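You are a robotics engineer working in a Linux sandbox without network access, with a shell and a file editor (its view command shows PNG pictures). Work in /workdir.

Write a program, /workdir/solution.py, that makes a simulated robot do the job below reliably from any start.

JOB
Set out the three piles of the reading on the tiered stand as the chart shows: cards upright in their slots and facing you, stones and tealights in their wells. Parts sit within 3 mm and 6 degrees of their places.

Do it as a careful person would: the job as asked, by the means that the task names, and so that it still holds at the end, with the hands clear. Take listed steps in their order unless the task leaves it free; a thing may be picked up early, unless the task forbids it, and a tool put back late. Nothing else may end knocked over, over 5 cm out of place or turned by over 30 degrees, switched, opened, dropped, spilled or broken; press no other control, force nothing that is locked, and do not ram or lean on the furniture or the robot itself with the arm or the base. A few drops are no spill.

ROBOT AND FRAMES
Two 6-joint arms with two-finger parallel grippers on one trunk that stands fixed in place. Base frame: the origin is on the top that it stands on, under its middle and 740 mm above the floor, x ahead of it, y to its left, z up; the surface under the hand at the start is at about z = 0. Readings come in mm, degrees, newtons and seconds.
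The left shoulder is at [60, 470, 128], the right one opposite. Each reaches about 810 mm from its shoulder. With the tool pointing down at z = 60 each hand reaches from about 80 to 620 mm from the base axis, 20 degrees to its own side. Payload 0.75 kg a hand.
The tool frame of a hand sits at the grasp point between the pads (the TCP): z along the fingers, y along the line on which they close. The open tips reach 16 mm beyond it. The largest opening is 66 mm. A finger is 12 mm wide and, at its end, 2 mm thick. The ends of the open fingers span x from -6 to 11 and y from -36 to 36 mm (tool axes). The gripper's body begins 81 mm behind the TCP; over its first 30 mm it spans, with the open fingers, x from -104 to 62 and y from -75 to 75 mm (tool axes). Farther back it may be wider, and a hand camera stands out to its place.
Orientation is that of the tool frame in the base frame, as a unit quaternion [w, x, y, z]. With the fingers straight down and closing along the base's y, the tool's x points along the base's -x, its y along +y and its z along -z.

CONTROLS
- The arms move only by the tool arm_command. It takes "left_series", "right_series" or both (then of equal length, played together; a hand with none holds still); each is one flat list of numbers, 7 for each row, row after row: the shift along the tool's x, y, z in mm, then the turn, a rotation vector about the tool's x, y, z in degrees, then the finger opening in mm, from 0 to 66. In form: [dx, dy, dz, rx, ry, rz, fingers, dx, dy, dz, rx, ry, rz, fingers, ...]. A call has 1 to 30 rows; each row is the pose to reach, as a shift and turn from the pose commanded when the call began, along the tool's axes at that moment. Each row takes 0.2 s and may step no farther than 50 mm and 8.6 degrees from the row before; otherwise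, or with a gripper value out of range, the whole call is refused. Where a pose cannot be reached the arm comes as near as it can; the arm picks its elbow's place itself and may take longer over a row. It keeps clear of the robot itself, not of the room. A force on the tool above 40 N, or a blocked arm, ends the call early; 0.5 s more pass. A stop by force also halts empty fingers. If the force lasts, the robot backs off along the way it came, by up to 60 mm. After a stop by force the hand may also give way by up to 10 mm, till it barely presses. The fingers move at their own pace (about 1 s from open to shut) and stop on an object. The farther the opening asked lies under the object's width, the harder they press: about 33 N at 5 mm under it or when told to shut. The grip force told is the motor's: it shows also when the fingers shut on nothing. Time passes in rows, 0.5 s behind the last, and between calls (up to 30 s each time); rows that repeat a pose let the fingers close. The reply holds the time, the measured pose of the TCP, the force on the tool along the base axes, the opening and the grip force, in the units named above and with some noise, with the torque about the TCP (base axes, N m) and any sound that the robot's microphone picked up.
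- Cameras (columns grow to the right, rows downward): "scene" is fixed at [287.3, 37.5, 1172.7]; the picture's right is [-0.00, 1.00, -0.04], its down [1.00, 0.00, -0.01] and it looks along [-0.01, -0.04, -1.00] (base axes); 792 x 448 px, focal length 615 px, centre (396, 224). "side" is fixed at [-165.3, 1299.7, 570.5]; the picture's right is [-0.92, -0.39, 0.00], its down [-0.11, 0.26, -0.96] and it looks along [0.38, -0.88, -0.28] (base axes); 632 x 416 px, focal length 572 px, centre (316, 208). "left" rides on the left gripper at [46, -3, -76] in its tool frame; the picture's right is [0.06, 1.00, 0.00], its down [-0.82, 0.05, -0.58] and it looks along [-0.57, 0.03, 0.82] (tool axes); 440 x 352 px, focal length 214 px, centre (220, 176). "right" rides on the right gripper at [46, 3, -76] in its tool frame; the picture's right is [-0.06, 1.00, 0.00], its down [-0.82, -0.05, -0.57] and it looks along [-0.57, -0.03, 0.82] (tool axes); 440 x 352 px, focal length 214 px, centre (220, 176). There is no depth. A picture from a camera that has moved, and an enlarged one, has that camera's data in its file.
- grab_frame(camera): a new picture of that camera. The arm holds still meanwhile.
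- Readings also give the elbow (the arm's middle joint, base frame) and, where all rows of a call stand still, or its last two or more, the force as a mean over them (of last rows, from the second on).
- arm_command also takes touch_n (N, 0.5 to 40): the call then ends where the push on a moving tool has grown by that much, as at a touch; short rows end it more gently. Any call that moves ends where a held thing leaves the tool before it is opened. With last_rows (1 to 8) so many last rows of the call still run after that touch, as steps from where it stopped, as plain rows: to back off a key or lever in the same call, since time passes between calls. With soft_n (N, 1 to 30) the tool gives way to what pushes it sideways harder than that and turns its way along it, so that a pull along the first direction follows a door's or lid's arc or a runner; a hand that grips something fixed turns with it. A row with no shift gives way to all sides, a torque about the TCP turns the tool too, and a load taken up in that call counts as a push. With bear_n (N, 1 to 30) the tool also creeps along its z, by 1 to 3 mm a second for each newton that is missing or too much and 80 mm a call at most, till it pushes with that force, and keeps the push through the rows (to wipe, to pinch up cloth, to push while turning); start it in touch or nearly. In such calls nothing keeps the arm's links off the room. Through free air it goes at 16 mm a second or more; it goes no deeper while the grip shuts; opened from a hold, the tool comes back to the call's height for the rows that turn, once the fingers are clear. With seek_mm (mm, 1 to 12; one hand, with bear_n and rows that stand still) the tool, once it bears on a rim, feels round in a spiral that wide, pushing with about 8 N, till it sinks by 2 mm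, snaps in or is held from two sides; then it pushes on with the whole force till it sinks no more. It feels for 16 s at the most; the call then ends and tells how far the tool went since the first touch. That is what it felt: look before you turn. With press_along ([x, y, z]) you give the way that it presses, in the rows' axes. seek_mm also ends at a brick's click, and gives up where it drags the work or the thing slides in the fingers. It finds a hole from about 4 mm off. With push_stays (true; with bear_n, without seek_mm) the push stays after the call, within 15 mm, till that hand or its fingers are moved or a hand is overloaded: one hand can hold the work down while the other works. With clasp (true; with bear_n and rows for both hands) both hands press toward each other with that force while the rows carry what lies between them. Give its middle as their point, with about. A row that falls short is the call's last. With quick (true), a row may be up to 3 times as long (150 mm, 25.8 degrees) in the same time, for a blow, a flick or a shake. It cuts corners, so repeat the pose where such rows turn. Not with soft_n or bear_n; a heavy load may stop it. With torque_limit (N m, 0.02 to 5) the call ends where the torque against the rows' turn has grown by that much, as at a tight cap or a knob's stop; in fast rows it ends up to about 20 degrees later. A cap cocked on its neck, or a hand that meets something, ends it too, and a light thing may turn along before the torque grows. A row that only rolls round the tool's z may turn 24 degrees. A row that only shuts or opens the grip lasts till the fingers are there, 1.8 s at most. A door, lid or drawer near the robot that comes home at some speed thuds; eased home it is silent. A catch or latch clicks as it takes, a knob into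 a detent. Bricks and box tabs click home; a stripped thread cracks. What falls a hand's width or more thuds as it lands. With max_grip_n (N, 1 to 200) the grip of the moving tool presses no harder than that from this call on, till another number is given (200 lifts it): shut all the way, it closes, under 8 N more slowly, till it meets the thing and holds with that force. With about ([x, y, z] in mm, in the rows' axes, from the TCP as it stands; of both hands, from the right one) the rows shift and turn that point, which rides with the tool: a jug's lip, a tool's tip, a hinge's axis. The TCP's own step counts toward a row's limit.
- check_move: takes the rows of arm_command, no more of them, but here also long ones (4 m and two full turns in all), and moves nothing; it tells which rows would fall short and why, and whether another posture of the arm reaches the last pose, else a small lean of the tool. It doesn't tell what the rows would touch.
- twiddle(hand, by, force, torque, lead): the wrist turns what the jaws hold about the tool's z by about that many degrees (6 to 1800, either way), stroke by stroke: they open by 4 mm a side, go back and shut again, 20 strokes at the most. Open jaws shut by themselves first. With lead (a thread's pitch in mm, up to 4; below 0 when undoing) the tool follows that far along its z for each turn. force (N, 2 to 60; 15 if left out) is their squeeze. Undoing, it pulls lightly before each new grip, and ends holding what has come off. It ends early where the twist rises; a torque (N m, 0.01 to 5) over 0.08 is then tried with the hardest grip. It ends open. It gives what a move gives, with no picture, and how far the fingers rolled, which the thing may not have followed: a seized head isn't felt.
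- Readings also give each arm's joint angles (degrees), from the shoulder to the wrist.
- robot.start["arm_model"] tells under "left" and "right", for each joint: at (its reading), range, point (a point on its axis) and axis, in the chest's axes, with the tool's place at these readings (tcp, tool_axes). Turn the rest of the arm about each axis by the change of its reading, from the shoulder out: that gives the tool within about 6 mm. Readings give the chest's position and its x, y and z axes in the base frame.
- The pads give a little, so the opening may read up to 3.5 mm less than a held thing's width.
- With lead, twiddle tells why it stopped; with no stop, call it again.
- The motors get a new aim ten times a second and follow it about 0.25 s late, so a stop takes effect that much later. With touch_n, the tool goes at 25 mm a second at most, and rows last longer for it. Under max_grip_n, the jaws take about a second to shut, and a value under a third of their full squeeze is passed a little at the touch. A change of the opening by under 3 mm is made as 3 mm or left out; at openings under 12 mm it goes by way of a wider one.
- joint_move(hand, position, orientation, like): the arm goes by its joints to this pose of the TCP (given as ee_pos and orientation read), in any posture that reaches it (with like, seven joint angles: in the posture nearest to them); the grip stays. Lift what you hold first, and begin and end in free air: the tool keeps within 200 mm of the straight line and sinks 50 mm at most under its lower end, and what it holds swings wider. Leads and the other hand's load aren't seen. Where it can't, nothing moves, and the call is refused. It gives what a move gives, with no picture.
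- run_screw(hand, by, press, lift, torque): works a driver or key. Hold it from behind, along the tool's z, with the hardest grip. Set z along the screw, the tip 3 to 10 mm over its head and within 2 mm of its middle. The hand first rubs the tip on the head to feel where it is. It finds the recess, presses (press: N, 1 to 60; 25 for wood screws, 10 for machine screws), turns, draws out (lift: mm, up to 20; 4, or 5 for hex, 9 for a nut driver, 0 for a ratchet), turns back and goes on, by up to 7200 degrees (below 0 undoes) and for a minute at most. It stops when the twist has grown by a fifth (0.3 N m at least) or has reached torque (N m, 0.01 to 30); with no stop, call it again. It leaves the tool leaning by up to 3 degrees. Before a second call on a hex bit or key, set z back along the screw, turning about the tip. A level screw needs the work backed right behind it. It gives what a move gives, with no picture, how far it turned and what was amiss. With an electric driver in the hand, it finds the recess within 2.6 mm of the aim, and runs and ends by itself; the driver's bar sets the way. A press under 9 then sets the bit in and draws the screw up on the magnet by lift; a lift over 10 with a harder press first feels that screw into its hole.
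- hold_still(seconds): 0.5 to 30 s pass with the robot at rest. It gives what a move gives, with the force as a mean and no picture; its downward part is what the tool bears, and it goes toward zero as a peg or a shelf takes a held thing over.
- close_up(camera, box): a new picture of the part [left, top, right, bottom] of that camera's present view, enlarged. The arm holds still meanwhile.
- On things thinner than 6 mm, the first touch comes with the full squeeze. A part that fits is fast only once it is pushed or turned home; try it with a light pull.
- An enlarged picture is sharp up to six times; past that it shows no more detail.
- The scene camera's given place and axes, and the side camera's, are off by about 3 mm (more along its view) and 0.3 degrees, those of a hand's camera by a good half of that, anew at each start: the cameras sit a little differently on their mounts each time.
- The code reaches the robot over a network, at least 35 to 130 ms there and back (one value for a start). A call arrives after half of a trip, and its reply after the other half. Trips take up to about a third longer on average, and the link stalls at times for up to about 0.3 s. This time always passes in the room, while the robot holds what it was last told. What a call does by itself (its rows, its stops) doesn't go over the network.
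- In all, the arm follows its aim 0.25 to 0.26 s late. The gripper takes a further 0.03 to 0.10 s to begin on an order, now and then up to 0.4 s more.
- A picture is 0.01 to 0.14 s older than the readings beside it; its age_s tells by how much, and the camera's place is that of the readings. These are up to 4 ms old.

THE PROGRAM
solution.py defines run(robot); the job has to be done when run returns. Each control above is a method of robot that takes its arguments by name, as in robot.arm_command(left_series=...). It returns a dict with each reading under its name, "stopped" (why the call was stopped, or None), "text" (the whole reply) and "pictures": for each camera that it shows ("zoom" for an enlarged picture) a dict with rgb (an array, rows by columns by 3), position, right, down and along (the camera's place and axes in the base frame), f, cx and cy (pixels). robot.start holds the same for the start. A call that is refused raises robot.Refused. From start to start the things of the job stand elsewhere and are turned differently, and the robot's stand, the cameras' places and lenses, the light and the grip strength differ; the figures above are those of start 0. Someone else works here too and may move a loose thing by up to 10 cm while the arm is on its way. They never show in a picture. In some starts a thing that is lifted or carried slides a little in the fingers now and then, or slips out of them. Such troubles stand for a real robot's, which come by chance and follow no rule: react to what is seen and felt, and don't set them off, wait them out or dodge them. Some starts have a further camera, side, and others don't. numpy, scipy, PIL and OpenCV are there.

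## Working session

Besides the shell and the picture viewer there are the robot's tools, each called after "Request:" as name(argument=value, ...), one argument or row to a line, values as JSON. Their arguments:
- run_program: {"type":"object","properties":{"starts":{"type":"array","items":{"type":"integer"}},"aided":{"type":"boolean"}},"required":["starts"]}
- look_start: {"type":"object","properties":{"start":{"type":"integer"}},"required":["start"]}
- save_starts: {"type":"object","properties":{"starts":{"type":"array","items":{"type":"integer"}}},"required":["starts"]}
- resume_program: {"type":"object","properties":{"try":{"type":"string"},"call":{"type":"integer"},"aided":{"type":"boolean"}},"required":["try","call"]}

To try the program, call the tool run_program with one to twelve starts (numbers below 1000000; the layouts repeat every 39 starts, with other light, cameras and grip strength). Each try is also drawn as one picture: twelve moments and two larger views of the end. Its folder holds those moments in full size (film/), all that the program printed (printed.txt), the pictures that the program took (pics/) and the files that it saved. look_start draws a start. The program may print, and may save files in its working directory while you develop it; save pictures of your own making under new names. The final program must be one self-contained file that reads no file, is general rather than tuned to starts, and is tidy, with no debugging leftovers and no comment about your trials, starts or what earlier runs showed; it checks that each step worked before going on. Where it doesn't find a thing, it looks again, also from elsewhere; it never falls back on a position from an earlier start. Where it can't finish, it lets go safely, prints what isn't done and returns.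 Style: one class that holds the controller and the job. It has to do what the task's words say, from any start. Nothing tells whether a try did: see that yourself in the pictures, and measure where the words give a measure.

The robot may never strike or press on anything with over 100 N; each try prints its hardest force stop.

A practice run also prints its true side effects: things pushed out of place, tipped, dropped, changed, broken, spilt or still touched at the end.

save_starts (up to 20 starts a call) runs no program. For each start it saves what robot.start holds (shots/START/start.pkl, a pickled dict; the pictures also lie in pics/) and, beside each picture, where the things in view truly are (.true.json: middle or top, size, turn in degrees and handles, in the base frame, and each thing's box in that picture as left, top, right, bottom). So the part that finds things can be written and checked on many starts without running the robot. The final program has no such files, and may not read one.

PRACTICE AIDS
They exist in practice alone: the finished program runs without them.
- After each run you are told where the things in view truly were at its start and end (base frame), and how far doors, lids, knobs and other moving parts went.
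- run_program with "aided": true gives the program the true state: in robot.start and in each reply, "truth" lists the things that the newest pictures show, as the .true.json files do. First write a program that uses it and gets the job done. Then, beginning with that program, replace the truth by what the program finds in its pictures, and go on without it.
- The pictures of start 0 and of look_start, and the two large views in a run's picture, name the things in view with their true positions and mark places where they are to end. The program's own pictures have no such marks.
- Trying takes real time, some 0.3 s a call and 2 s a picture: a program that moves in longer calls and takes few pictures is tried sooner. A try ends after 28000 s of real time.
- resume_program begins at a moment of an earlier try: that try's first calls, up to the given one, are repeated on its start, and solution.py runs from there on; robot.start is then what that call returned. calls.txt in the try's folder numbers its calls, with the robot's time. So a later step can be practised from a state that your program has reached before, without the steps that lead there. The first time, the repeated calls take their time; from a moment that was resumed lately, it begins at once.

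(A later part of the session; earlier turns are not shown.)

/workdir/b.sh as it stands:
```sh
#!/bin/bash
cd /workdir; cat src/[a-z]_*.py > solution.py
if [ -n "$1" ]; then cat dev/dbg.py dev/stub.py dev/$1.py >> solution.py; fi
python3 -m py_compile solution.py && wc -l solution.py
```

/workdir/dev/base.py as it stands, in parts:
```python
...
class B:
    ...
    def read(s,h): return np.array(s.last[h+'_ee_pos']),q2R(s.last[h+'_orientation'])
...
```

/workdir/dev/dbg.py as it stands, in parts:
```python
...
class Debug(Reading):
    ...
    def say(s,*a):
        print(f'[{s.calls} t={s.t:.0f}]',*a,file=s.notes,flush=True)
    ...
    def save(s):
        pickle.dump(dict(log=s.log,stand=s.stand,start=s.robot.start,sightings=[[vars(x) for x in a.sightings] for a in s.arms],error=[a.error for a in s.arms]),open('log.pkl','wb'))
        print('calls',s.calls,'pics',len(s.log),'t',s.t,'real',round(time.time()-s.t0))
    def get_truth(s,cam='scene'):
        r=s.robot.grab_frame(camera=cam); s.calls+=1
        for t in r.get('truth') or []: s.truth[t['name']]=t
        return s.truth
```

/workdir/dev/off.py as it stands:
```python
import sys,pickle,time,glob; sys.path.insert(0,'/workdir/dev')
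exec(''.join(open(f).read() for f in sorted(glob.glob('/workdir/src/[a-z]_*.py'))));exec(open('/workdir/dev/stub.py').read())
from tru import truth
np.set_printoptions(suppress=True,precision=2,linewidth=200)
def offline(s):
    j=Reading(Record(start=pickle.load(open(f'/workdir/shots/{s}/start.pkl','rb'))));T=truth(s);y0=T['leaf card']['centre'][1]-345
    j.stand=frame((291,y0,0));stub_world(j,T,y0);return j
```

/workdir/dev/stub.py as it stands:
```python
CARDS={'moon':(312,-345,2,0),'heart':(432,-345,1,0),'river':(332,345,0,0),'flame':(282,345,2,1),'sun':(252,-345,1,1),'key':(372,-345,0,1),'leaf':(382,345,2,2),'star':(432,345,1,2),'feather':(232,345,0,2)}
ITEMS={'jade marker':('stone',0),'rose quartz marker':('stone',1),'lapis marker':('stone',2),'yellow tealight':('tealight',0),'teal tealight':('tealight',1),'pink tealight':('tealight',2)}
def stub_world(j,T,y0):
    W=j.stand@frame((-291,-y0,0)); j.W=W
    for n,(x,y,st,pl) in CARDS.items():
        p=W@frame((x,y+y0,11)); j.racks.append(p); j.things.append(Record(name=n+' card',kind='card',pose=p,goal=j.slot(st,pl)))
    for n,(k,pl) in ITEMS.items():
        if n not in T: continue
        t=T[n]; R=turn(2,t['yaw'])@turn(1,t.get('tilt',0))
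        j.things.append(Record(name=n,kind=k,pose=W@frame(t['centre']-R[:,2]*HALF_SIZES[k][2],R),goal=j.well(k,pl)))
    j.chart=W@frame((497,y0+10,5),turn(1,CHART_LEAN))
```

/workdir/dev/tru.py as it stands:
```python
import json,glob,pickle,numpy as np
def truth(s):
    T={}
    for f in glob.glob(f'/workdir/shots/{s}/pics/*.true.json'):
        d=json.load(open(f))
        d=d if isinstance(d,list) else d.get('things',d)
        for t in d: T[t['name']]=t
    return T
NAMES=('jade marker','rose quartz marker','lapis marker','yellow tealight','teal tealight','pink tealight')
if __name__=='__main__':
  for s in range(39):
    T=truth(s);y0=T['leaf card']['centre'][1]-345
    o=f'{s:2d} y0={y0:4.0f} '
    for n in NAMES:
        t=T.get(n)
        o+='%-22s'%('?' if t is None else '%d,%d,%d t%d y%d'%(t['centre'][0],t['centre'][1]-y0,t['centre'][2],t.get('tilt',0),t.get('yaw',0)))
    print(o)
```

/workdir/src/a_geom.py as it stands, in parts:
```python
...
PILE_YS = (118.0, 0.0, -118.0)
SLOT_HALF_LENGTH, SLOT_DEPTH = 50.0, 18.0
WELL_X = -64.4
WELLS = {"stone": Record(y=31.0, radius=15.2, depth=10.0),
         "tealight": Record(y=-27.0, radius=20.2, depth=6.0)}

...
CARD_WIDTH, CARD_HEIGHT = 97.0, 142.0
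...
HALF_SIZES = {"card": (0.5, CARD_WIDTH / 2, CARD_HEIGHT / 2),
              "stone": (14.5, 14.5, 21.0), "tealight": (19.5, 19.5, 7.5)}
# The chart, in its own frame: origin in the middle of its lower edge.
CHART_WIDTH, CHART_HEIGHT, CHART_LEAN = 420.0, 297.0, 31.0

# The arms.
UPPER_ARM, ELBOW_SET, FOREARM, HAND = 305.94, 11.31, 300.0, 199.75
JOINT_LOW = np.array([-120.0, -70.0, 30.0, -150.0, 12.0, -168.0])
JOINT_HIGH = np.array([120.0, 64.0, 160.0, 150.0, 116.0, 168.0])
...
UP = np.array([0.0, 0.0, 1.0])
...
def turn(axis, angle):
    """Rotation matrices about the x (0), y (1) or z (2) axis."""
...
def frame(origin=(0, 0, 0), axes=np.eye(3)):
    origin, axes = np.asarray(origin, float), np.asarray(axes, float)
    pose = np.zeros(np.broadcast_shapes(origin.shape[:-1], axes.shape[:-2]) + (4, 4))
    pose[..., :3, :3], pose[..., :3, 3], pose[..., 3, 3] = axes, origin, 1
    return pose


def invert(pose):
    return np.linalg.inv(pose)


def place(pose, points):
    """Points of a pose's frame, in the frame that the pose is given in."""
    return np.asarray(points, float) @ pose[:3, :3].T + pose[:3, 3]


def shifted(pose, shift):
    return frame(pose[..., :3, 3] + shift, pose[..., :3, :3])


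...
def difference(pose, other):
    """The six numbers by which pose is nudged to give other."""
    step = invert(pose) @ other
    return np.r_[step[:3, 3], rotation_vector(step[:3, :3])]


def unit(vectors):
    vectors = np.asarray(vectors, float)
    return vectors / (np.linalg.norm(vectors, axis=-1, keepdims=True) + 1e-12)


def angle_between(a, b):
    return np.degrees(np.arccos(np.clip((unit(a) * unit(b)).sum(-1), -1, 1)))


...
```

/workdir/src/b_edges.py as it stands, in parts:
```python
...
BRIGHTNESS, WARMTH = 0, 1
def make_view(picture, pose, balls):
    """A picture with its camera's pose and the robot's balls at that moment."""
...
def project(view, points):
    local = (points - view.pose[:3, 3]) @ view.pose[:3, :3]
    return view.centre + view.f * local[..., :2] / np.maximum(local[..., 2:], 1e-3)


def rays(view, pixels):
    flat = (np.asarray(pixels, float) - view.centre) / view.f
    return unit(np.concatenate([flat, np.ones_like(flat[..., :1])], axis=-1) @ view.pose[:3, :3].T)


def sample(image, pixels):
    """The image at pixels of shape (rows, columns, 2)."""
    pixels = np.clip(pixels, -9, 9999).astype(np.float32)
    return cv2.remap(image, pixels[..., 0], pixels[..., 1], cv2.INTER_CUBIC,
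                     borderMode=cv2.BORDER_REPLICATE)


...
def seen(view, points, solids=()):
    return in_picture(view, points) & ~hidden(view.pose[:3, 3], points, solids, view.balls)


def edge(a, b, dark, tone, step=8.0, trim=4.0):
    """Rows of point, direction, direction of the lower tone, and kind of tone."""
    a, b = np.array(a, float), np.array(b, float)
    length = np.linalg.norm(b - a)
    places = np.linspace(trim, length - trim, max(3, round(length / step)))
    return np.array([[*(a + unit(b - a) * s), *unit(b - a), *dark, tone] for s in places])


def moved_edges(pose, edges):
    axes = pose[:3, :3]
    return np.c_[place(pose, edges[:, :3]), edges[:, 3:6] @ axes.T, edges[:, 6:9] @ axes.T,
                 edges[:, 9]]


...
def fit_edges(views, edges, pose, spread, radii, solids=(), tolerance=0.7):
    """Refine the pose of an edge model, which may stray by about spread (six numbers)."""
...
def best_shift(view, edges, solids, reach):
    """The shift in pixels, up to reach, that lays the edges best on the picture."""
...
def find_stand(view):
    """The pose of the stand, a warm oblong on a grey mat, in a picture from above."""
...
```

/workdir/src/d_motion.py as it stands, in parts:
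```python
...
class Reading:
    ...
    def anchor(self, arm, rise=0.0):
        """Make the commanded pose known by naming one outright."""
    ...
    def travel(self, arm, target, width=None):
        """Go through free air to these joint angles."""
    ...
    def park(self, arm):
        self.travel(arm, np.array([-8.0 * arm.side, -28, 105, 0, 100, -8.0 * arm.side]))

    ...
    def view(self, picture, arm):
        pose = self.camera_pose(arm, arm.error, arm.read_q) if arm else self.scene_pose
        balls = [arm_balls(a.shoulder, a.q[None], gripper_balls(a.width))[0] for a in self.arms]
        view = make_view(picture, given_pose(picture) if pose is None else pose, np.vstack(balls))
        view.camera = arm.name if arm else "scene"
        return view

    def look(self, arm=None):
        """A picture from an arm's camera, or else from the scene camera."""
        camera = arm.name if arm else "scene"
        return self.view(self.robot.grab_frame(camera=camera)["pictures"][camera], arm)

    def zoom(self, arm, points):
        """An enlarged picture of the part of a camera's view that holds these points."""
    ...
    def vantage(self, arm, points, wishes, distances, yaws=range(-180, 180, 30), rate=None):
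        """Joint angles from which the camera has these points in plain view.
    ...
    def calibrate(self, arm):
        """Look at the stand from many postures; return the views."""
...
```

```bash
cd /workdir; cat > dev/lg.py <<'E'
import pickle,numpy as np,cv2
def load(run): return pickle.load(open(f'/workdir/runs/{run}/log.pkl','rb'))
def tile(ims,name,cols=4,size=(440,352)):
    ims=[cv2.resize(np.clip(i,0,255).astype(np.uint8),size,interpolation=cv2.INTER_AREA) if size else np.clip(i,0,255).astype(np.uint8) for i in ims]
    while len(ims)%cols: ims.append(ims[0]*0)
    cv2.imwrite('/workdir/view/'+name,np.vstack([np.hstack(ims[i:i+cols]) for i in range(0,len(ims),cols)])[...,::-1])
def label(im,t): return cv2.putText(np.ascontiguousarray(np.clip(im,0,255).astype(np.uint8)),t,(4,14),0,.45,(255,255,0),1)
def mont(L,idx,name,cols=4,size=(440,352)):
    tile([label(cv2.resize(L[i]['pic']['rgb'],(440,352)),f"{i} {L[i]['tag']} {L[i]['camera']}") for i in idx],name,cols,size)
E
cd dev; python3 -c "
from lg import *
L=load('014_start4')['log']; mont(L,[28,32,34,36,40,46,48,50,52,58,60,62],'a.png')"
```

```text
(no output)
```

View /workdir/view/a.png

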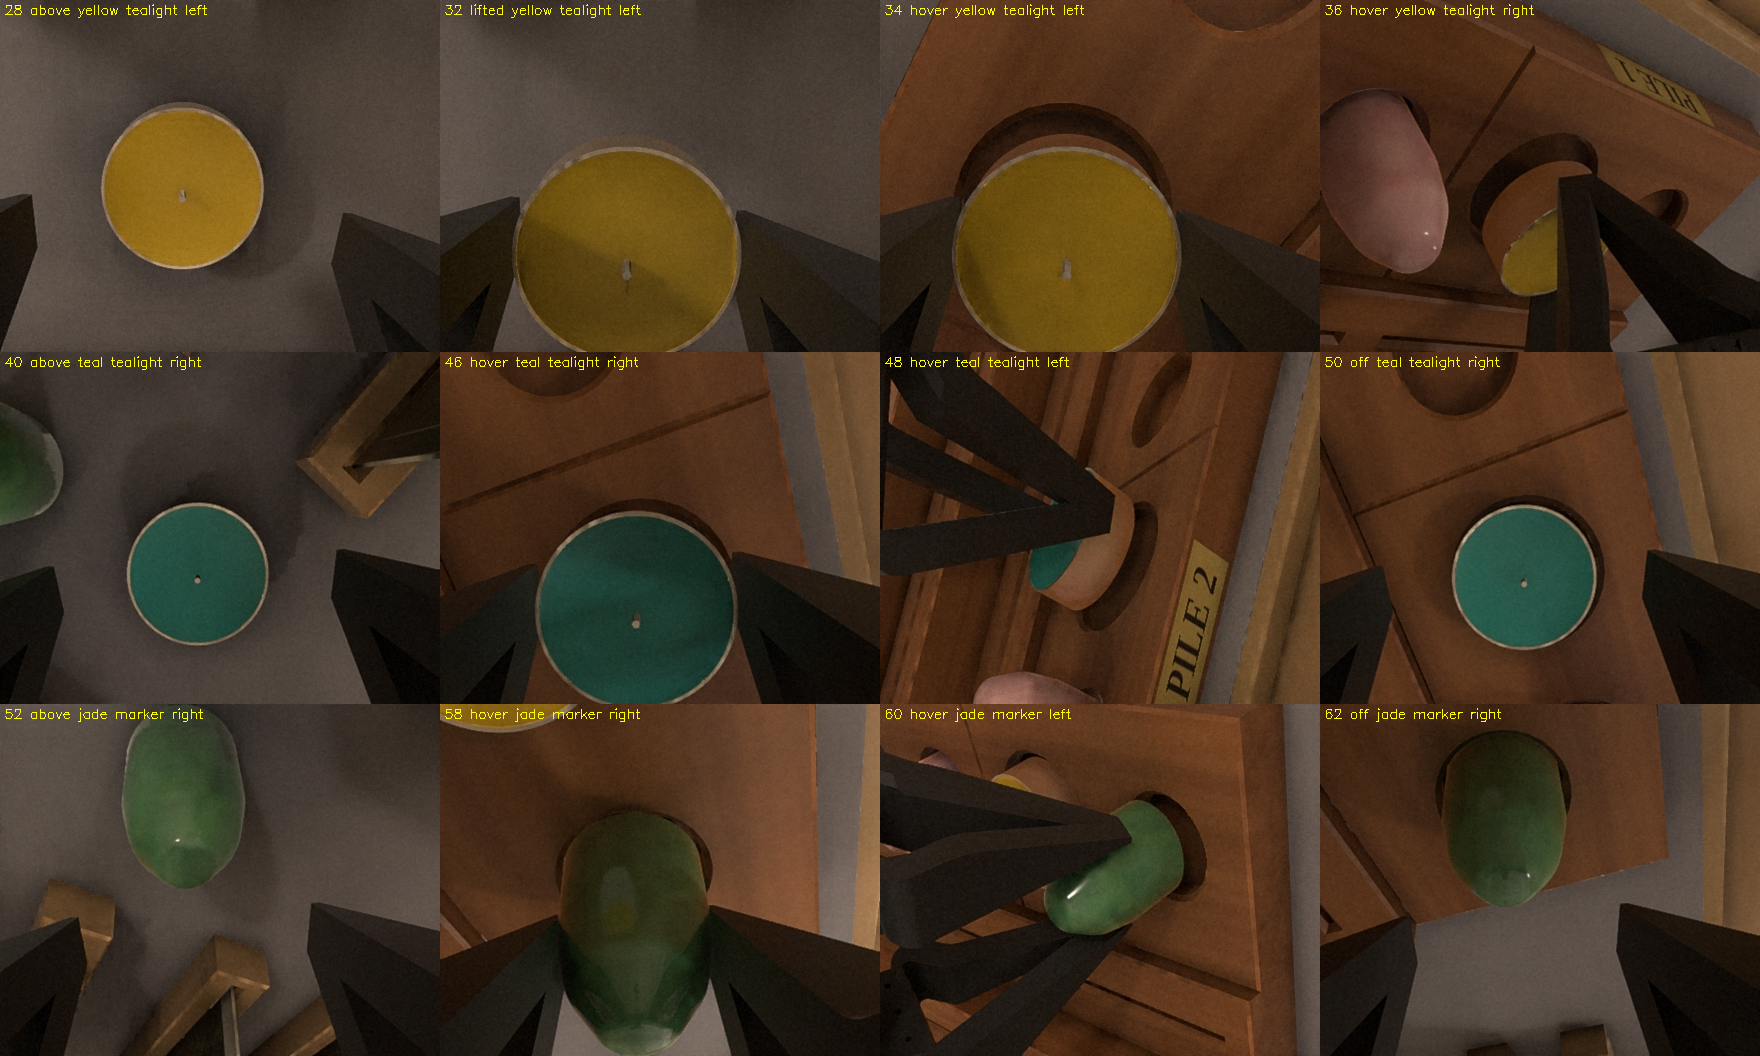

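```bash
cd /workdir; python3 - <<'E'
import re
s=open('src/a_geom.py').read()
s=s.replace('SLOT_HALF_LENGTH, SLOT_DEPTH = 50.0, 18.0','SLOT_HALF_LENGTH, SLOT_DEPTH = 50.0, 16.0')
s=s.replace('radius=15.2, depth=10.0','radius=15.2, depth=8.0').replace('radius=20.2, depth=6.0','radius=20.2, depth=5.0')
s=s.replace('''CHART_WIDTH, CHART_HEIGHT, CHART_LEAN = 420.0, 297.0, 31.0
''','''CHART_WIDTH, CHART_HEIGHT, CHART_LEAN = 420.0, 297.0, 31.0
CHART_COLUMNS, CHART_ROWS = (117.0, 0.5, -116.0), (86.5, 153.5, 220.0)
THUMBNAIL_SCALE = 63.0 / CARD_HEIGHT
CHART_SPOTS = {"stone": (-3.0, 33.0), "tealight": (-57.0, 33.0)}
''')
open('src/a_geom.py','w').write(s)
E
cat > src/c_find.py <<'E'


# --------------------------------------------------------------------------
# The chart and the cards

def oblong_edges(y, z, half_width, half_height, inward, step=8.0):
    """An oblong in the plane x = 0, darker inside (inward 1) or outside (-1)."""
    corners = [(0, y + a * half_width, z + b * half_height)
               for a, b in ((-1, -1), (1, -1), (1, 1), (-1, 1))]
    sides = zip(corners, corners[1:] + corners[:1])
    return [edge(a, b, inward * unit((0, y, z) - np.add(a, b) / 2), BRIGHTNESS, step)
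            for a, b in sides]


def chart_edges():
    edges = oblong_edges(0, CHART_HEIGHT / 2, CHART_WIDTH / 2, CHART_HEIGHT / 2, -1)
    del edges[2]
    for y in CHART_COLUMNS:
        for z in CHART_ROWS:
            edges += oblong_edges(y, z, *THUMBNAIL_SCALE * np.array(HALF_SIZES["card"][1:]), 1)
    return np.vstack(edges)


def find_chart(view, stand):
    """The pose of the chart, which leans somewhere behind the stand."""
    edges, best = chart_edges(), (-np.inf, None)
    for y in range(-160, 161, 40):
        for yaw in range(-12, 13, 2):
            pose = stand @ frame((225, y, 5), turn(2, yaw) @ turn(1, CHART_LEAN))
            score, shift = best_shift(view, moved_edges(pose, edges), (), 24)
            if score > best[0]:
                middle = place(pose, (0, 0, CHART_ROWS[0]))
                moved = on_level(view, project(view, middle) + shift, middle[2])
                best = score, shifted(pose, moved - middle)
    return fit_edges([view], edges, best[1], (8, 8, 8, 1, 1, 2), (4, 3, 2, 2), tolerance=1.0)
E
python3 - <<'E'
s=open('/workdir/src/b_edges.py').read()
s=s.replace('''def sample(image, pixels):''','''def on_level(view, pixels, z):
    """Where the rays through pixels meet the level z."""
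    eye, directions = view.pose[:3, 3], rays(view, pixels)
    return eye + directions * (z - eye[2]) / directions[..., 2:]


def sample(image, pixels):''')
open('/workdir/src/b_edges.py','w').write(s)
E
cat > dev/t_chart.py <<'E'
exec(open('/workdir/dev/off.py').read());from lg import *
ims=[]
for s in range(40):
    j=offline(s);v=j.view(j.robot.start['pictures']['scene'],None)
    S,fit=find_stand(v);t=time.time(); f=find_chart(v,S); rel=invert(S)@f.pose
    print(s,rel[:3,3].round(0),Rotation.from_matrix(rel[:3,:3]).as_euler('ZYX',degrees=True).round(1),f.count,round(f.share,2),round(time.time()-t,1),end=' |' if s%2==0 else '\n')
    y,z=np.meshgrid(np.arange(230,-230,-2.),np.arange(310,-30,-2.));ims.append(label(sample(v.rgb,project(v,place(f.pose,np.dstack([0*y,y,z])))),str(s)))
tile(ims,'a.png',8,None)
E
python3 dev/t_chart.py
```

```text
0 [225.  16.  17.] [-0.4 31.   0.1] 228 0.76 0.3 |1 [225.  21.  13.] [-5.8 31.3  0.1] 280 0.79 0.4
2 [216.  13.  11.] [-5.1 30.8 -0.5] 278 0.79 0.4 |3 [224.   7.  12.] [-2.1 31.4 -0.2] 271 0.76 0.4
4 [214.  13.  16.] [-8.1 31.5  0.1] 276 0.77 0.4 |5 [197.  82.  12.] [-0.8 31.1 -0. ] 277 0.77 0.4
6 [201.  36.  17.] [-1.1 31.   0. ] 282 0.78 0.4 |7 [218. -30.  10.] [ 5.3 30.2 -0.6] 157 0.61 0.3
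8 [205.  54.  12.] [ 2.  32.   0.4] 248 0.78 0.4 |9 [215. -13.  12.] [ 5.6 31.3  0.4] 281 0.78 0.4
10 [224.  48.   9.] [ 4.7 31.9  0.3] 276 0.77 0.4 |11 [220.  -8.  13.] [ 0.3 31.4 -0.3] 227 0.76 0.3
12 [199.   9.   8.] [ 2.5 31.6 -0.1] 261 0.72 0.4 |13 [226.  65.  12.] [-2.8 31.3  0.9] 252 0.73 0.4
14 [217. -13.  18.] [ 4.  31.4  0.1] 275 0.76 0.4 |15 [217.  29.  13.] [ 0.2 31.3 -0.9] 214 0.76 0.3
16 [214.   0.   5.] [-0.1 30.9  0. ] 242 0.67 0.4 |17 [210.  60.  16.] [-6.  31.2 -0.7] 245 0.69 0.4
18 [212. 106.  10.] [ 2.3 31.6 -0.3] 211 0.77 0.3 |19 [224.  16.  12.] [-0.9 31.7 -0.2] 280 0.78 0.4
20 [223. -21.  16.] [-1.7 31.2  0.5] 267 0.74 0.4 |21 [220. -29.  10.] [-0.2 31.8  0.8] 269 0.75 0.4
22 [227.  29.  14.] [-5.3 31.2 -0.3] 277 0.79 0.4 |23 [224.  31.  12.] [-3.1 31.3  0.6] 284 0.79 0.4
24 [222. -21.  16.] [ 0.1 31.4  0.6] 250 0.71 0.4 |25 [224.  22.  14.] [ 3.1 31.4  0.1] 284 0.8 0.4
26 [202. 123.  15.] [-0.7 31.8 -0.2] 277 0.77 0.4 |27 [228.  -3.  10.] [-4.2 30.8 -0. ] 258 0.72 0.4
28 [210.  63.  13.] [-5.3 31.4 -0. ] 279 0.78 0.4 |29 [197.  28.  10.] [-0.  31.5  0.1] 282 0.78 0.4
30 [211. -18.  11.] [-2.5 31.5 -0.2] 265 0.74 0.4 |31 [203. -18.  11.] [ 5.5 31.3  0.5] 262 0.73 0.4
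32 [217. -14.  17.] [ 1.  31.4 -0.3] 232 0.72 0.4 |33 [221.  10.  13.] [-1.4 31.7 -0.3] 273 0.77 0.4
34 [212. -16.  14.] [ 3.  31.1  0.8] 265 0.74 0.4 |35 [224. -18.  13.] [ 1.  31.1  0.2] 273 0.76 0.4
36 [223.  -7.  14.] [ 0.9 30.7 -0.2] 262 0.73 0.4 |37 [220.   4.  23.] [-2.3 31.6 -0.4] 234 0.73 0.3
38 [201.  -3.  16.] [ 2.  30.8 -0.1] 173 0.71 0.2 |39 [224.  16.  11.] [ 0.  31.6  0.4] 262 0.73 0.4
```

View /workdir/view/a.png

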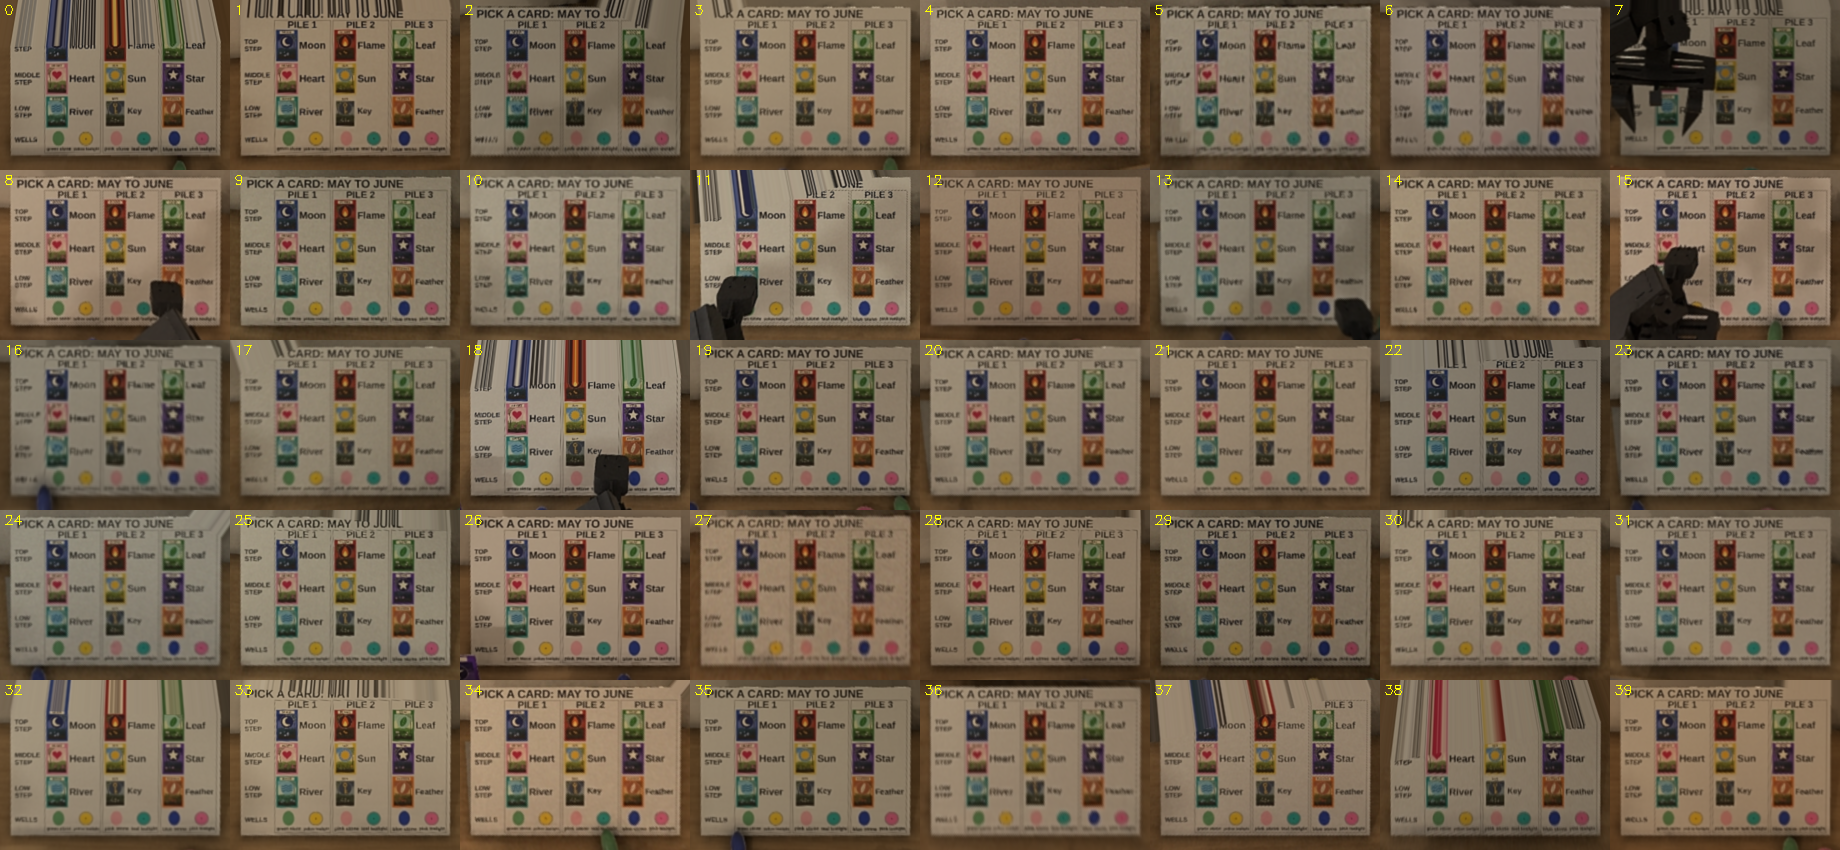

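```bash
cd /workdir; cat > dev/e6.py <<'E'
def box_points(c,h): return np.array([np.add(c,np.multiply(h,[a,b,e])) for a in(-1,1) for b in(-1,1) for e in(-1,1)])
def run(robot):
    j=Debug(robot)
    try:
        for a in j.arms: j.anchor(a,30)
        for a in j.arms: j.park(a)
        v=j.look(); j.stand,fit=find_stand(v); T=dict(j.get_truth()); y0=T['leaf card']['centre'][1]-345
        j.chart=chart=find_chart(v,j.stand).pose
        for a in j.arms:
            j.tag='cal'; j.calibrate(a); d=np.array([0,-a.side,0.])
            P=place(chart,box_points((0,-15,140),(0,160,120)))
            q=j.vantage(a,P,[[1,0,-.6]+k*d for k in(.2,.4,.6,.8)],np.array([400,350,450,500]))
            j.tag='chart'; j.say('chart',q)
            if q is not None:
                j.travel(a,q); j.look(a); j.zoom(a,P)
                for y in CHART_COLUMNS: j.zoom(a,place(chart,box_points((0,y,153),(0,26,104))))
            for side,w in((a.side,[[1,0,-1.1]-k*d for k in(.3,.5,0,.8)]),(-a.side,[[1,0,-1.1]+k*d for k in(1,1.3,1.6)])):
                P=place(j.stand,box_points((45,side*345,130),(120,60,25)))
                q=j.vantage(a,P,w,np.array([320,360,280,400,450])); j.tag='rack'; j.say('rack',side,q)
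                if q is not None: j.travel(a,q); j.look(a); j.zoom(a,P)
            j.park(a)
        stub_world(j,T,y0); j.chart=chart; j.T=T
        for t in j.things[9:]:
            c=place(t.pose,HALF_SIZES[t.kind][2]*UP); a=j.arms[int(c[1]<0)]; first=None
            for k in range(2):
                w=[-UP]+[r*turn(2,x)[:,0]-UP for r in(.35,.7) for x in range(0,360,45)]
                if first is not None: w=[x for x in w if angle_between(x,first)>32]
                q=j.vantage(a,box_points(c,(12,12,12)),w,np.array([200,240,290])); j.tag=t.name; j.say(t.name,q)
                if q is None: continue
                j.travel(a,q); v=j.zoom(a,box_points(c,(50,50,10))); first=c-v.pose[:3,3]
            j.park(a)
    except Trouble as e: print(e)
    finally: j.save()
E
./b.sh e6
```

```text
1116 solution.py
```

Request:
run_program(
  starts=[22,13,34],
  aided=true,
)

```text
start 22: the program ran to its end; ended at 193 s after 94 calls; force stops 0; side effects: none; picture: runs/015_start22/film.png
truly, at the start (base frame, mm): moon card middle [312.0, -445.0, 82.0], turned -90.0 degrees; flame card middle [282.0, 245.0, 82.0], turned -90.0 degrees; leaf card middle [382.0, 245.0, 82.0], turned -90.0 degrees; heart card middle [432.0, -445.0, 82.0], turned -90.0 degrees; sun card middle [252.0, -445.0, 82.0], turned -90.0 degrees; star card middle [432.0, 245.0, 82.0], turned -90.0 degrees; river card middle [332.0, 245.0, 82.0], turned -90.0 degrees; key card middle [372.0, -445.0, 82.0], turned -90.0 degrees; feather card middle [232.0, 245.0, 82.0], turned -90.0 degrees; jade marker middle [335.0, -366.0, 30.0], turned -105.0 degrees; yellow tealight middle [277.0, 142.0, 17.0], turned -123.0 degrees; rose quartz marker middle [385.0,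 133.0, 30.0], turned 124.0 degrees; teal tealight middle [446.0, -220.0, 17.0], turned 124.0 degrees; lapis marker middle [494.0, 191.0, 21.0], turned 60.0 degrees; pink tealight middle [462.0, -317.0, 16.0], turned -147.0 degrees; sun cloth middle [439.0, 464.0, 25.0], its own corners [[325.0, 479.0, 54.0], [368.0, 430.0, 1.0], [598.0, 445.0, 15.0], [463.0, 606.0, 12.0]], 31% lying open
truly, at the end (base frame, mm): moon card middle [312.0, -445.0, 82.0], turned -90.0 degrees; flame card middle [282.0, 245.0, 82.0], turned -90.0 degrees; leaf card middle [382.0, 245.0, 82.0], turned -90.0 degrees; heart card middle [432.0, -445.0, 82.0], turned -90.0 degrees; sun card middle [252.0, -445.0, 82.0], turned -90.0 degrees; star card middle [432.0, 245.0, 82.0], turned -90.0 degrees; river card middle [332.0, 245.0, 82.0], turned -90.0 degrees; key card middle [372.0, -445.0, 82.0], turned -90.0 degrees; feather card middle [232.0, 245.0, 82.0], turned -90.0 degrees; jade marker middle [335.0, -366.0, 30.0], turned -105.0 degrees; yellow tealight middle [277.0, 142.0, 17.0], turned -123.0 degrees; rose quartz marker middle [385.0, 133.0, 30.0], turned 124.0 degrees; teal tealight middle [446.0, -220.0, 17.0], turned 124.0 degrees; lapis marker middle [494.0, 191.0, 21.0], turned 60.0 degrees; pink tealight middle [462.0, -317.0, 16.0], turned -147.0 degrees; sun cloth middle [439.0, 464.0, 25.0], its own corners [[325.0, 479.0, 54.0], [368.0, 430.0, 1.0], [598.0, 445.0, 15.0], [463.0, 606.0, 12.0]], 31% lying open
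calls 95 pics 45 t 193.3 real 139

start 13: the program ran to its end; ended at 188 s after 95 calls; force stops 0; side effects: none; picture: runs/015_start13/film.png
truly, at the start (base frame, mm): moon card middle [312.0, -345.0, 82.0], turned -90.0 degrees; flame card middle [282.0, 345.0, 82.0], turned -90.0 degrees; leaf card middle [382.0, 345.0, 82.0], turned -90.0 degrees; heart card middle [432.0, -345.0, 82.0], turned -90.0 degrees; sun card middle [252.0, -345.0, 82.0], turned -90.0 degrees; star card middle [432.0, 345.0, 82.0], turned -90.0 degrees; river card middle [332.0, 345.0, 82.0], turned -90.0 degrees; key card middle [372.0, -345.0, 82.0], turned -90.0 degrees; feather card middle [232.0, 345.0, 82.0], turned -90.0 degrees; jade marker middle [495.0, -170.0, 14.0], turned 84.0 degrees; yellow tealight middle [389.0, 241.0, 17.0], turned 178.0 degrees; rose quartz marker middle [194.0, 225.0, 30.0], turned 19.0 degrees; teal tealight middle [337.0, -262.0, 17.0], turned 85.0 degrees; lapis marker middle [486.0, 149.0, 14.0], turned -91.0 degrees; pink tealight middle [454.0, -74.0, 17.0], turned -16.0 degrees; tiered stand middle [291.0, 0.0, 46.0], turned -90.0 degrees
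truly, at the end (base frame, mm): moon card middle [312.0, -345.0, 82.0], turned -90.0 degrees; flame card middle [282.0, 345.0, 82.0], turned -90.0 degrees; leaf card middle [382.0, 345.0, 82.0], turned -90.0 degrees; heart card middle [432.0, -345.0, 82.0], turned -90.0 degrees; sun card middle [252.0, -345.0, 82.0], turned -90.0 degrees; star card middle [432.0, 345.0, 82.0], turned -90.0 degrees; river card middle [332.0, 345.0, 82.0], turned -90.0 degrees; key card middle [372.0, -345.0, 82.0], turned -90.0 degrees; feather card middle [232.0, 345.0, 82.0], turned -90.0 degrees; jade marker middle [495.0, -170.0, 14.0], turned 84.0 degrees; yellow tealight middle [389.0, 241.0, 17.0], turned 178.0 degrees; rose quartz marker middle [194.0, 225.0, 30.0], turned 19.0 degrees; teal tealight middle [337.0, -262.0, 17.0], turned 85.0 degrees; lapis marker middle [486.0, 149.0, 14.0], turned -91.0 degrees; pink tealight middle [454.0, -74.0, 17.0], turned -16.0 degrees; sun cloth middle [439.0, 564.0, 25.0], its own corners [[325.0, 579.0, 54.0], [368.0, 530.0, 1.0], [599.0, 545.0, 15.0], [464.0, 706.0, 12.0]], 31% lying open
calls 95 pics 45 t 187.7 real 141

start 34: the program ran to its end; ended at 197 s after 94 calls; force stops 0; side effects: none; picture: runs/015_start34/film.png
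truly, at the start (base frame, mm): moon card middle [312.0, -345.0, 82.0], turned -90.0 degrees; flame card middle [282.0, 345.0, 82.0], turned -90.0 degrees; leaf card middle [382.0, 345.0, 82.0], turned -90.0 degrees; heart card middle [432.0, -345.0, 82.0], turned -90.0 degrees; sun card middle [252.0, -345.0, 82.0], turned -90.0 degrees; star card middle [432.0, 345.0, 82.0], turned -90.0 degrees; river card middle [332.0, 345.0, 82.0], turned -90.0 degrees; key card middle [372.0, -345.0, 82.0], turned -90.0 degrees; feather card middle [232.0, 345.0, 82.0], turned -90.0 degrees; jade marker middle [492.0, -77.0, 16.0], turned 93.0 degrees; yellow tealight middle [220.0, 226.0, 17.0], turned 6.0 degrees; rose quartz marker middle [126.0, 236.0, 14.0], turned 85.0 degrees; teal tealight middle [328.0, -244.0, 17.0], turned 6.0 degrees; lapis marker middle [481.0, 318.0, 21.0], turned -8.0 degrees; pink tealight middle [454.0, -134.0, 17.0], turned -4.0 degrees; sun cloth middle [439.0, 564.0, 25.0], its own corners [[325.0, 579.0, 54.0], [368.0, 530.0, 1.0], [598.0, 545.0, 15.0], [463.0, 706.0, 12.0]], 31% lying open
truly, at the end (base frame, mm): moon card middle [312.0, -345.0, 82.0], turned -90.0 degrees; flame card middle [282.0, 345.0, 82.0], turned -90.0 degrees; leaf card middle [382.0, 345.0, 82.0], turned -90.0 degrees; heart card middle [432.0, -345.0, 82.0], turned -90.0 degrees; sun card middle [252.0, -345.0, 82.0], turned -90.0 degrees; star card middle [432.0, 345.0, 82.0], turned -90.0 degrees; river card middle [332.0, 345.0, 82.0], turned -90.0 degrees; key card middle [372.0, -345.0, 82.0], turned -90.0 degrees; feather card middle [232.0, 345.0, 82.0], turned -90.0 degrees; jade marker middle [492.0, -77.0, 16.0], turned 93.0 degrees; yellow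 tealight middle [220.0, 226.0, 17.0], turned 6.0 degrees; rose quartz marker middle [126.0, 236.0, 14.0], turned 85.0 degrees; teal tealight middle [328.0, -244.0, 17.0], turned 6.0 degrees; lapis marker middle [481.0, 318.0, 21.0], turned -8.0 degrees; pink tealight middle [454.0, -134.0, 17.0], turned -4.0 degrees; sun cloth middle [439.0, 564.0, 25.0], its own corners [[325.0, 579.0, 54.0], [368.0, 530.0, 1.0], [598.0, 545.0, 15.0], [463.0, 706.0, 12.0]], 31% lying open
calls 95 pics 45 t 197.2 real 148
```

```bash
cd /workdir/dev; python3 -c "
from lg import *
L=load('015_start22')['log']; print([(i,l['tag'],round(l['pic']['f'])) for i,l in enumerate(L) if l['tag']!='cal']); mont(L,list(range(8,17))+[25,29,30,31,32],'a.png',5,(380,304))
L=load('015_start34')['log']; mont(L,range(33,45),'b.png',4,(400,320))"
```

```text
[(0, '', 577), (8, 'chart', 214), (9, 'chart', 283), (10, 'chart', 682), (11, 'chart', 595), (12, 'chart', 515), (13, 'rack', 214), (14, 'rack', 311), (15, 'rack', 214), (16, 'rack', 376), (24, 'chart', 214), (25, 'chart', 257), (26, 'chart', 887), (27, 'chart', 682), (28, 'chart', 495), (29, 'rack', 214), (30, 'rack', 333), (31, 'rack', 214), (32, 'rack', 305), (33, 'jade marker', 372), (34, 'jade marker', 382), (35, 'rose quartz marker', 489), (36, 'rose quartz marker', 423), (37, 'lapis marker', 386), (38, 'lapis marker', 495), (39, 'yellow tealight', 405), (40, 'yellow tealight', 392), (41, 'teal tealight', 384), (42, 'teal tealight', 476), (43, 'pink tealight', 511), (44, 'pink tealight', 457)]
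```

View /workdir/view/a.png

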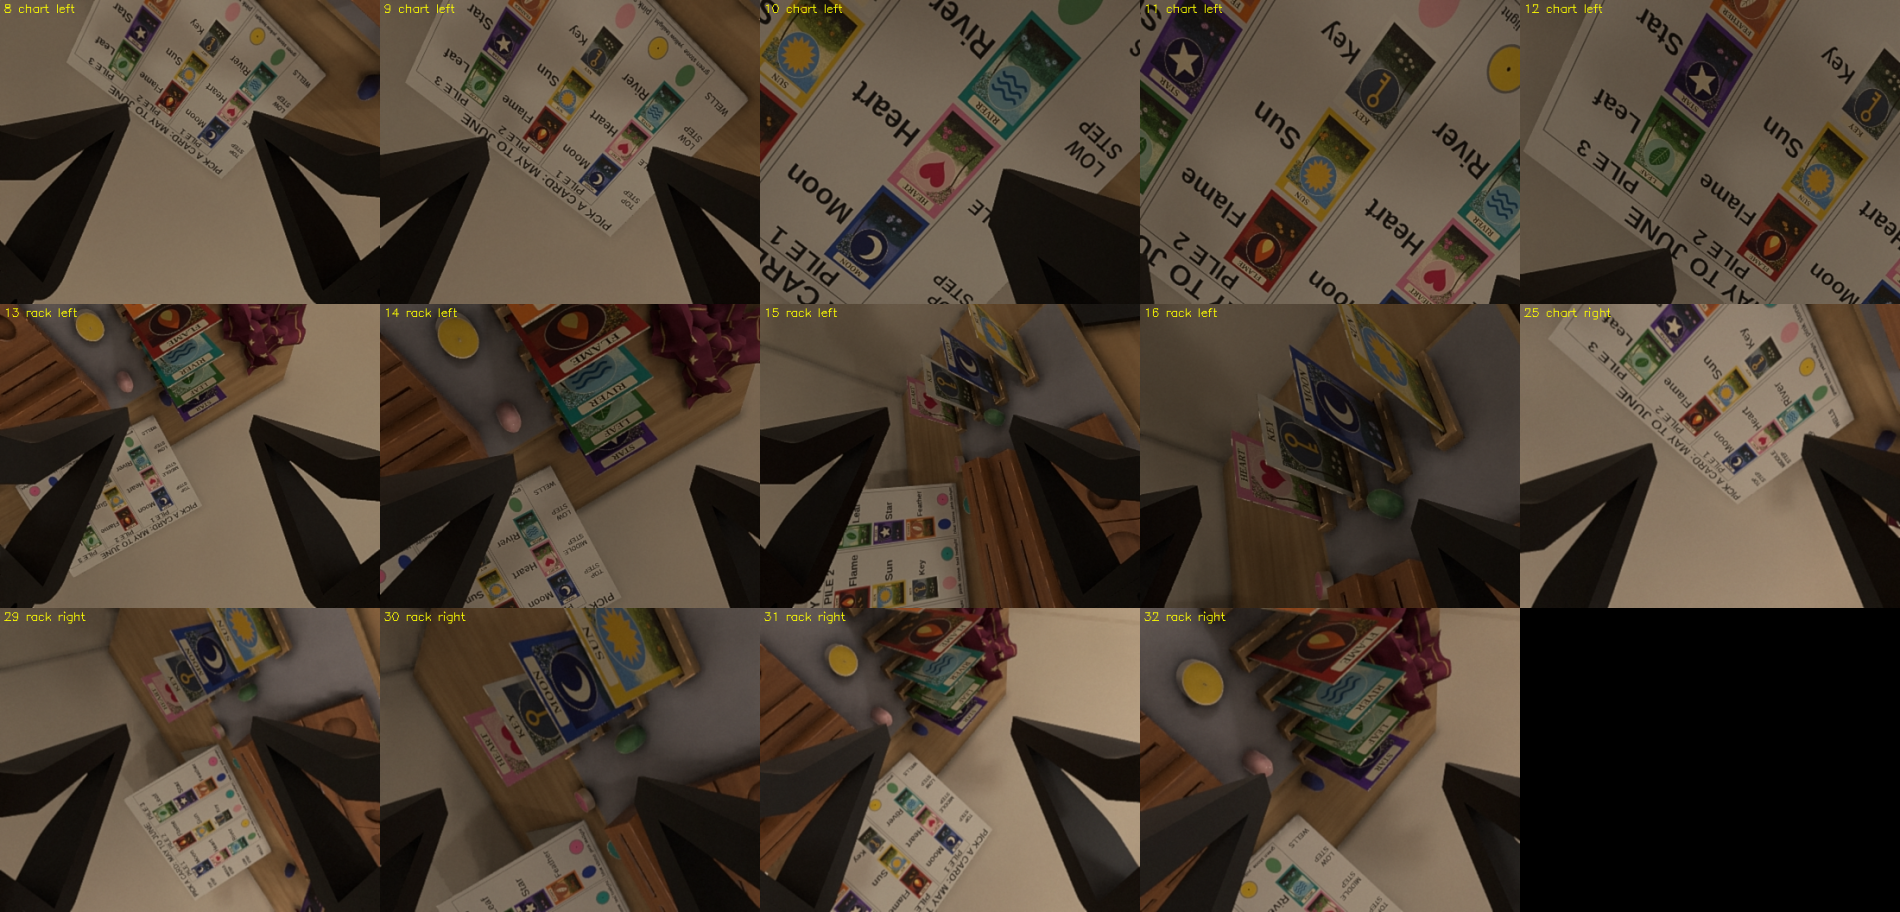

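View /workdir/view/b.png

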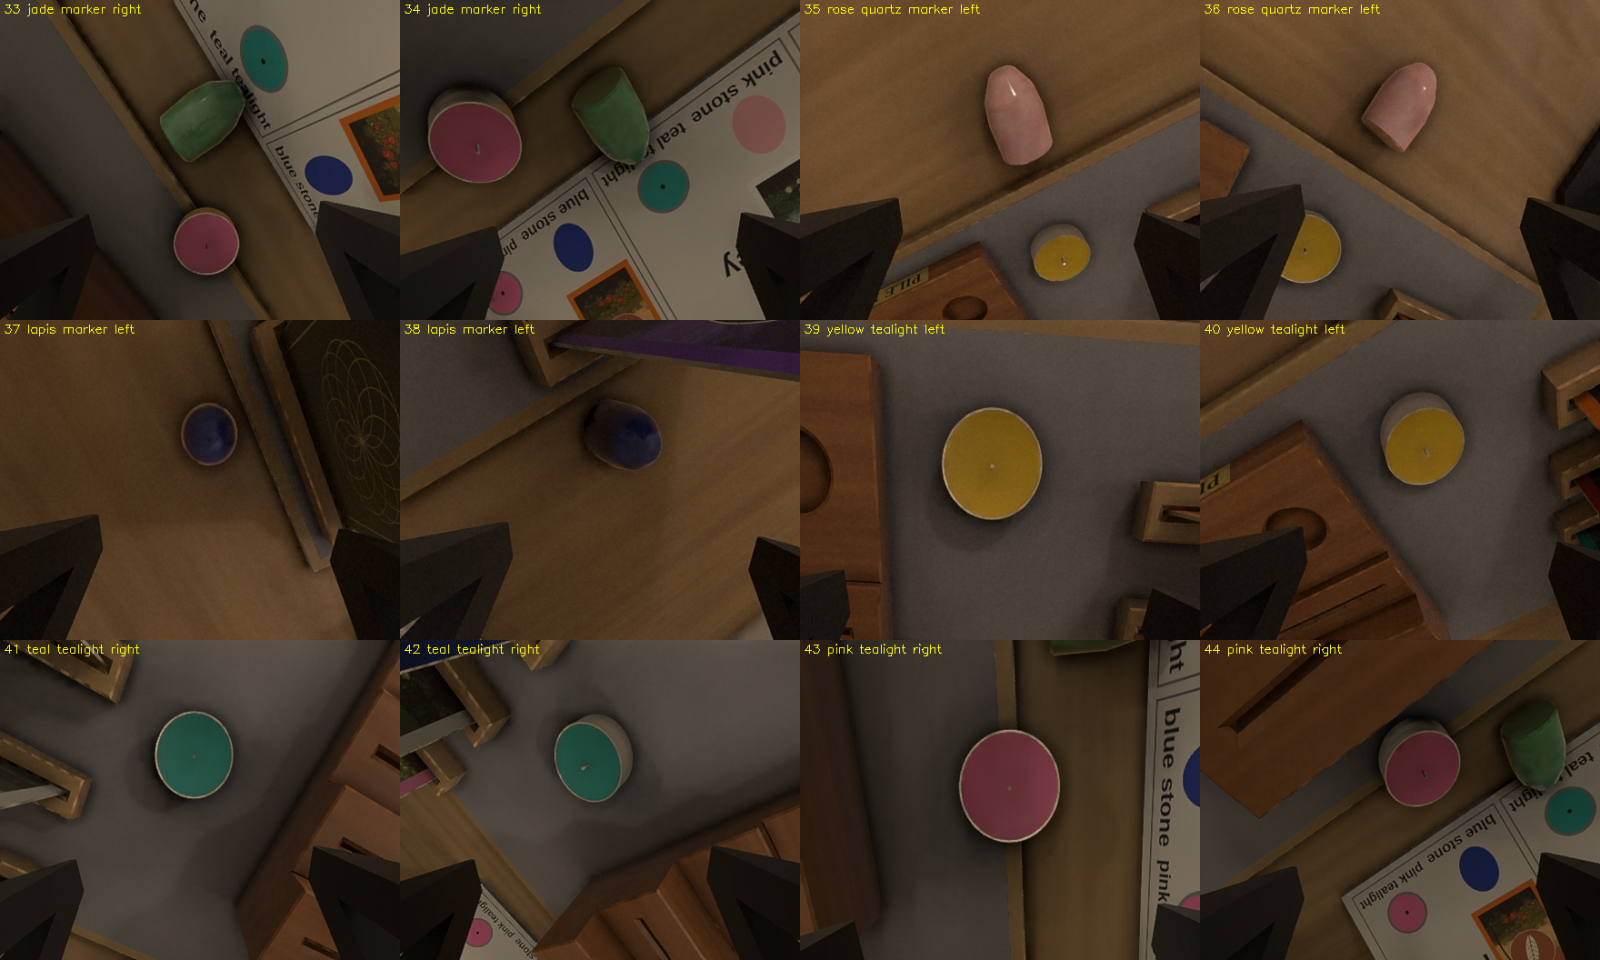

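```bash
cd /workdir; cat >> dev/off.py <<'E'
from lg import *
def views(run):
    D=load(run);V=[]
    for l in D['log']:
        v=make_view(l['pic'],l['pose'],l['balls']);v.camera=l['camera'];v.tag=l['tag'];v.l=l;V.append(v)
    return D,V
def euler(p): return Rotation.from_matrix(p[:3,:3]).as_euler('ZYX',degrees=True)
E
cat > dev/t2.py <<'E'
exec(open('/workdir/dev/off.py').read())
ims=[]
for run in('015_start22','015_start13','015_start34'):
    D,V=views(run);C=[v for v in V if v.tag=='chart'];ch=C[0].l['chart']
    f=fit_edges([v for v in C if v.f<300],chart_edges(),ch,(10,10,10,2,2,2),(10,6,4,3,2),tolerance=1)
    f=fit_edges(C,chart_edges(),f.pose,(10,10,10,2,2,2),(6,4,3,2),tolerance=1)
    print((invert(D['stand'])@f.pose)[:3,3],euler(invert(D['stand'])@f.pose),f.share,difference(ch,f.pose))
    y,z=np.meshgrid(np.arange(225,-225,-.5),np.arange(310,-15,-.5));P=place(f.pose,np.dstack([0*y,y,z]))
    acc=np.zeros(P.shape);W=np.zeros(y.shape)+1e-9
    for v in C:
        w=seen(v,P.reshape(-1,3)[::1]).reshape(y.shape)*v.f**6/1e12;acc+=w[...,None]*sample(v.rgb,project(v,P));W+=w
    im=(acc/W[...,None]*1.6).clip(0,255).astype(np.uint8).copy()
    for e in chart_edges(): cv2.circle(im,(int(round((225-e[1])*2)),int(round((310-e[2])*2))),1,(255,0,0),-1)
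    ims.append(im)
tile(ims[:2],'a.png',2,None)
E
python3 dev/t2.py
```

```text
[231.46  28.03   6.76] [-5.55 30.03 -0.21] 0.4695378151260504 [ 7.61  0.25 -4.11  0.26 -1.14 -0.18]
[233.93  67.11   4.61] [-4.29 29.34 -0.36] 0.4917541229385307 [11.46  2.39 -1.95 -0.52 -1.82 -1.25]
[217.58 -16.2    7.1 ] [ 2.51 30.21  0.1 ] 0.5734621250635485 [ 7.89 -0.56 -2.92 -0.46 -0.85 -0.37]
```

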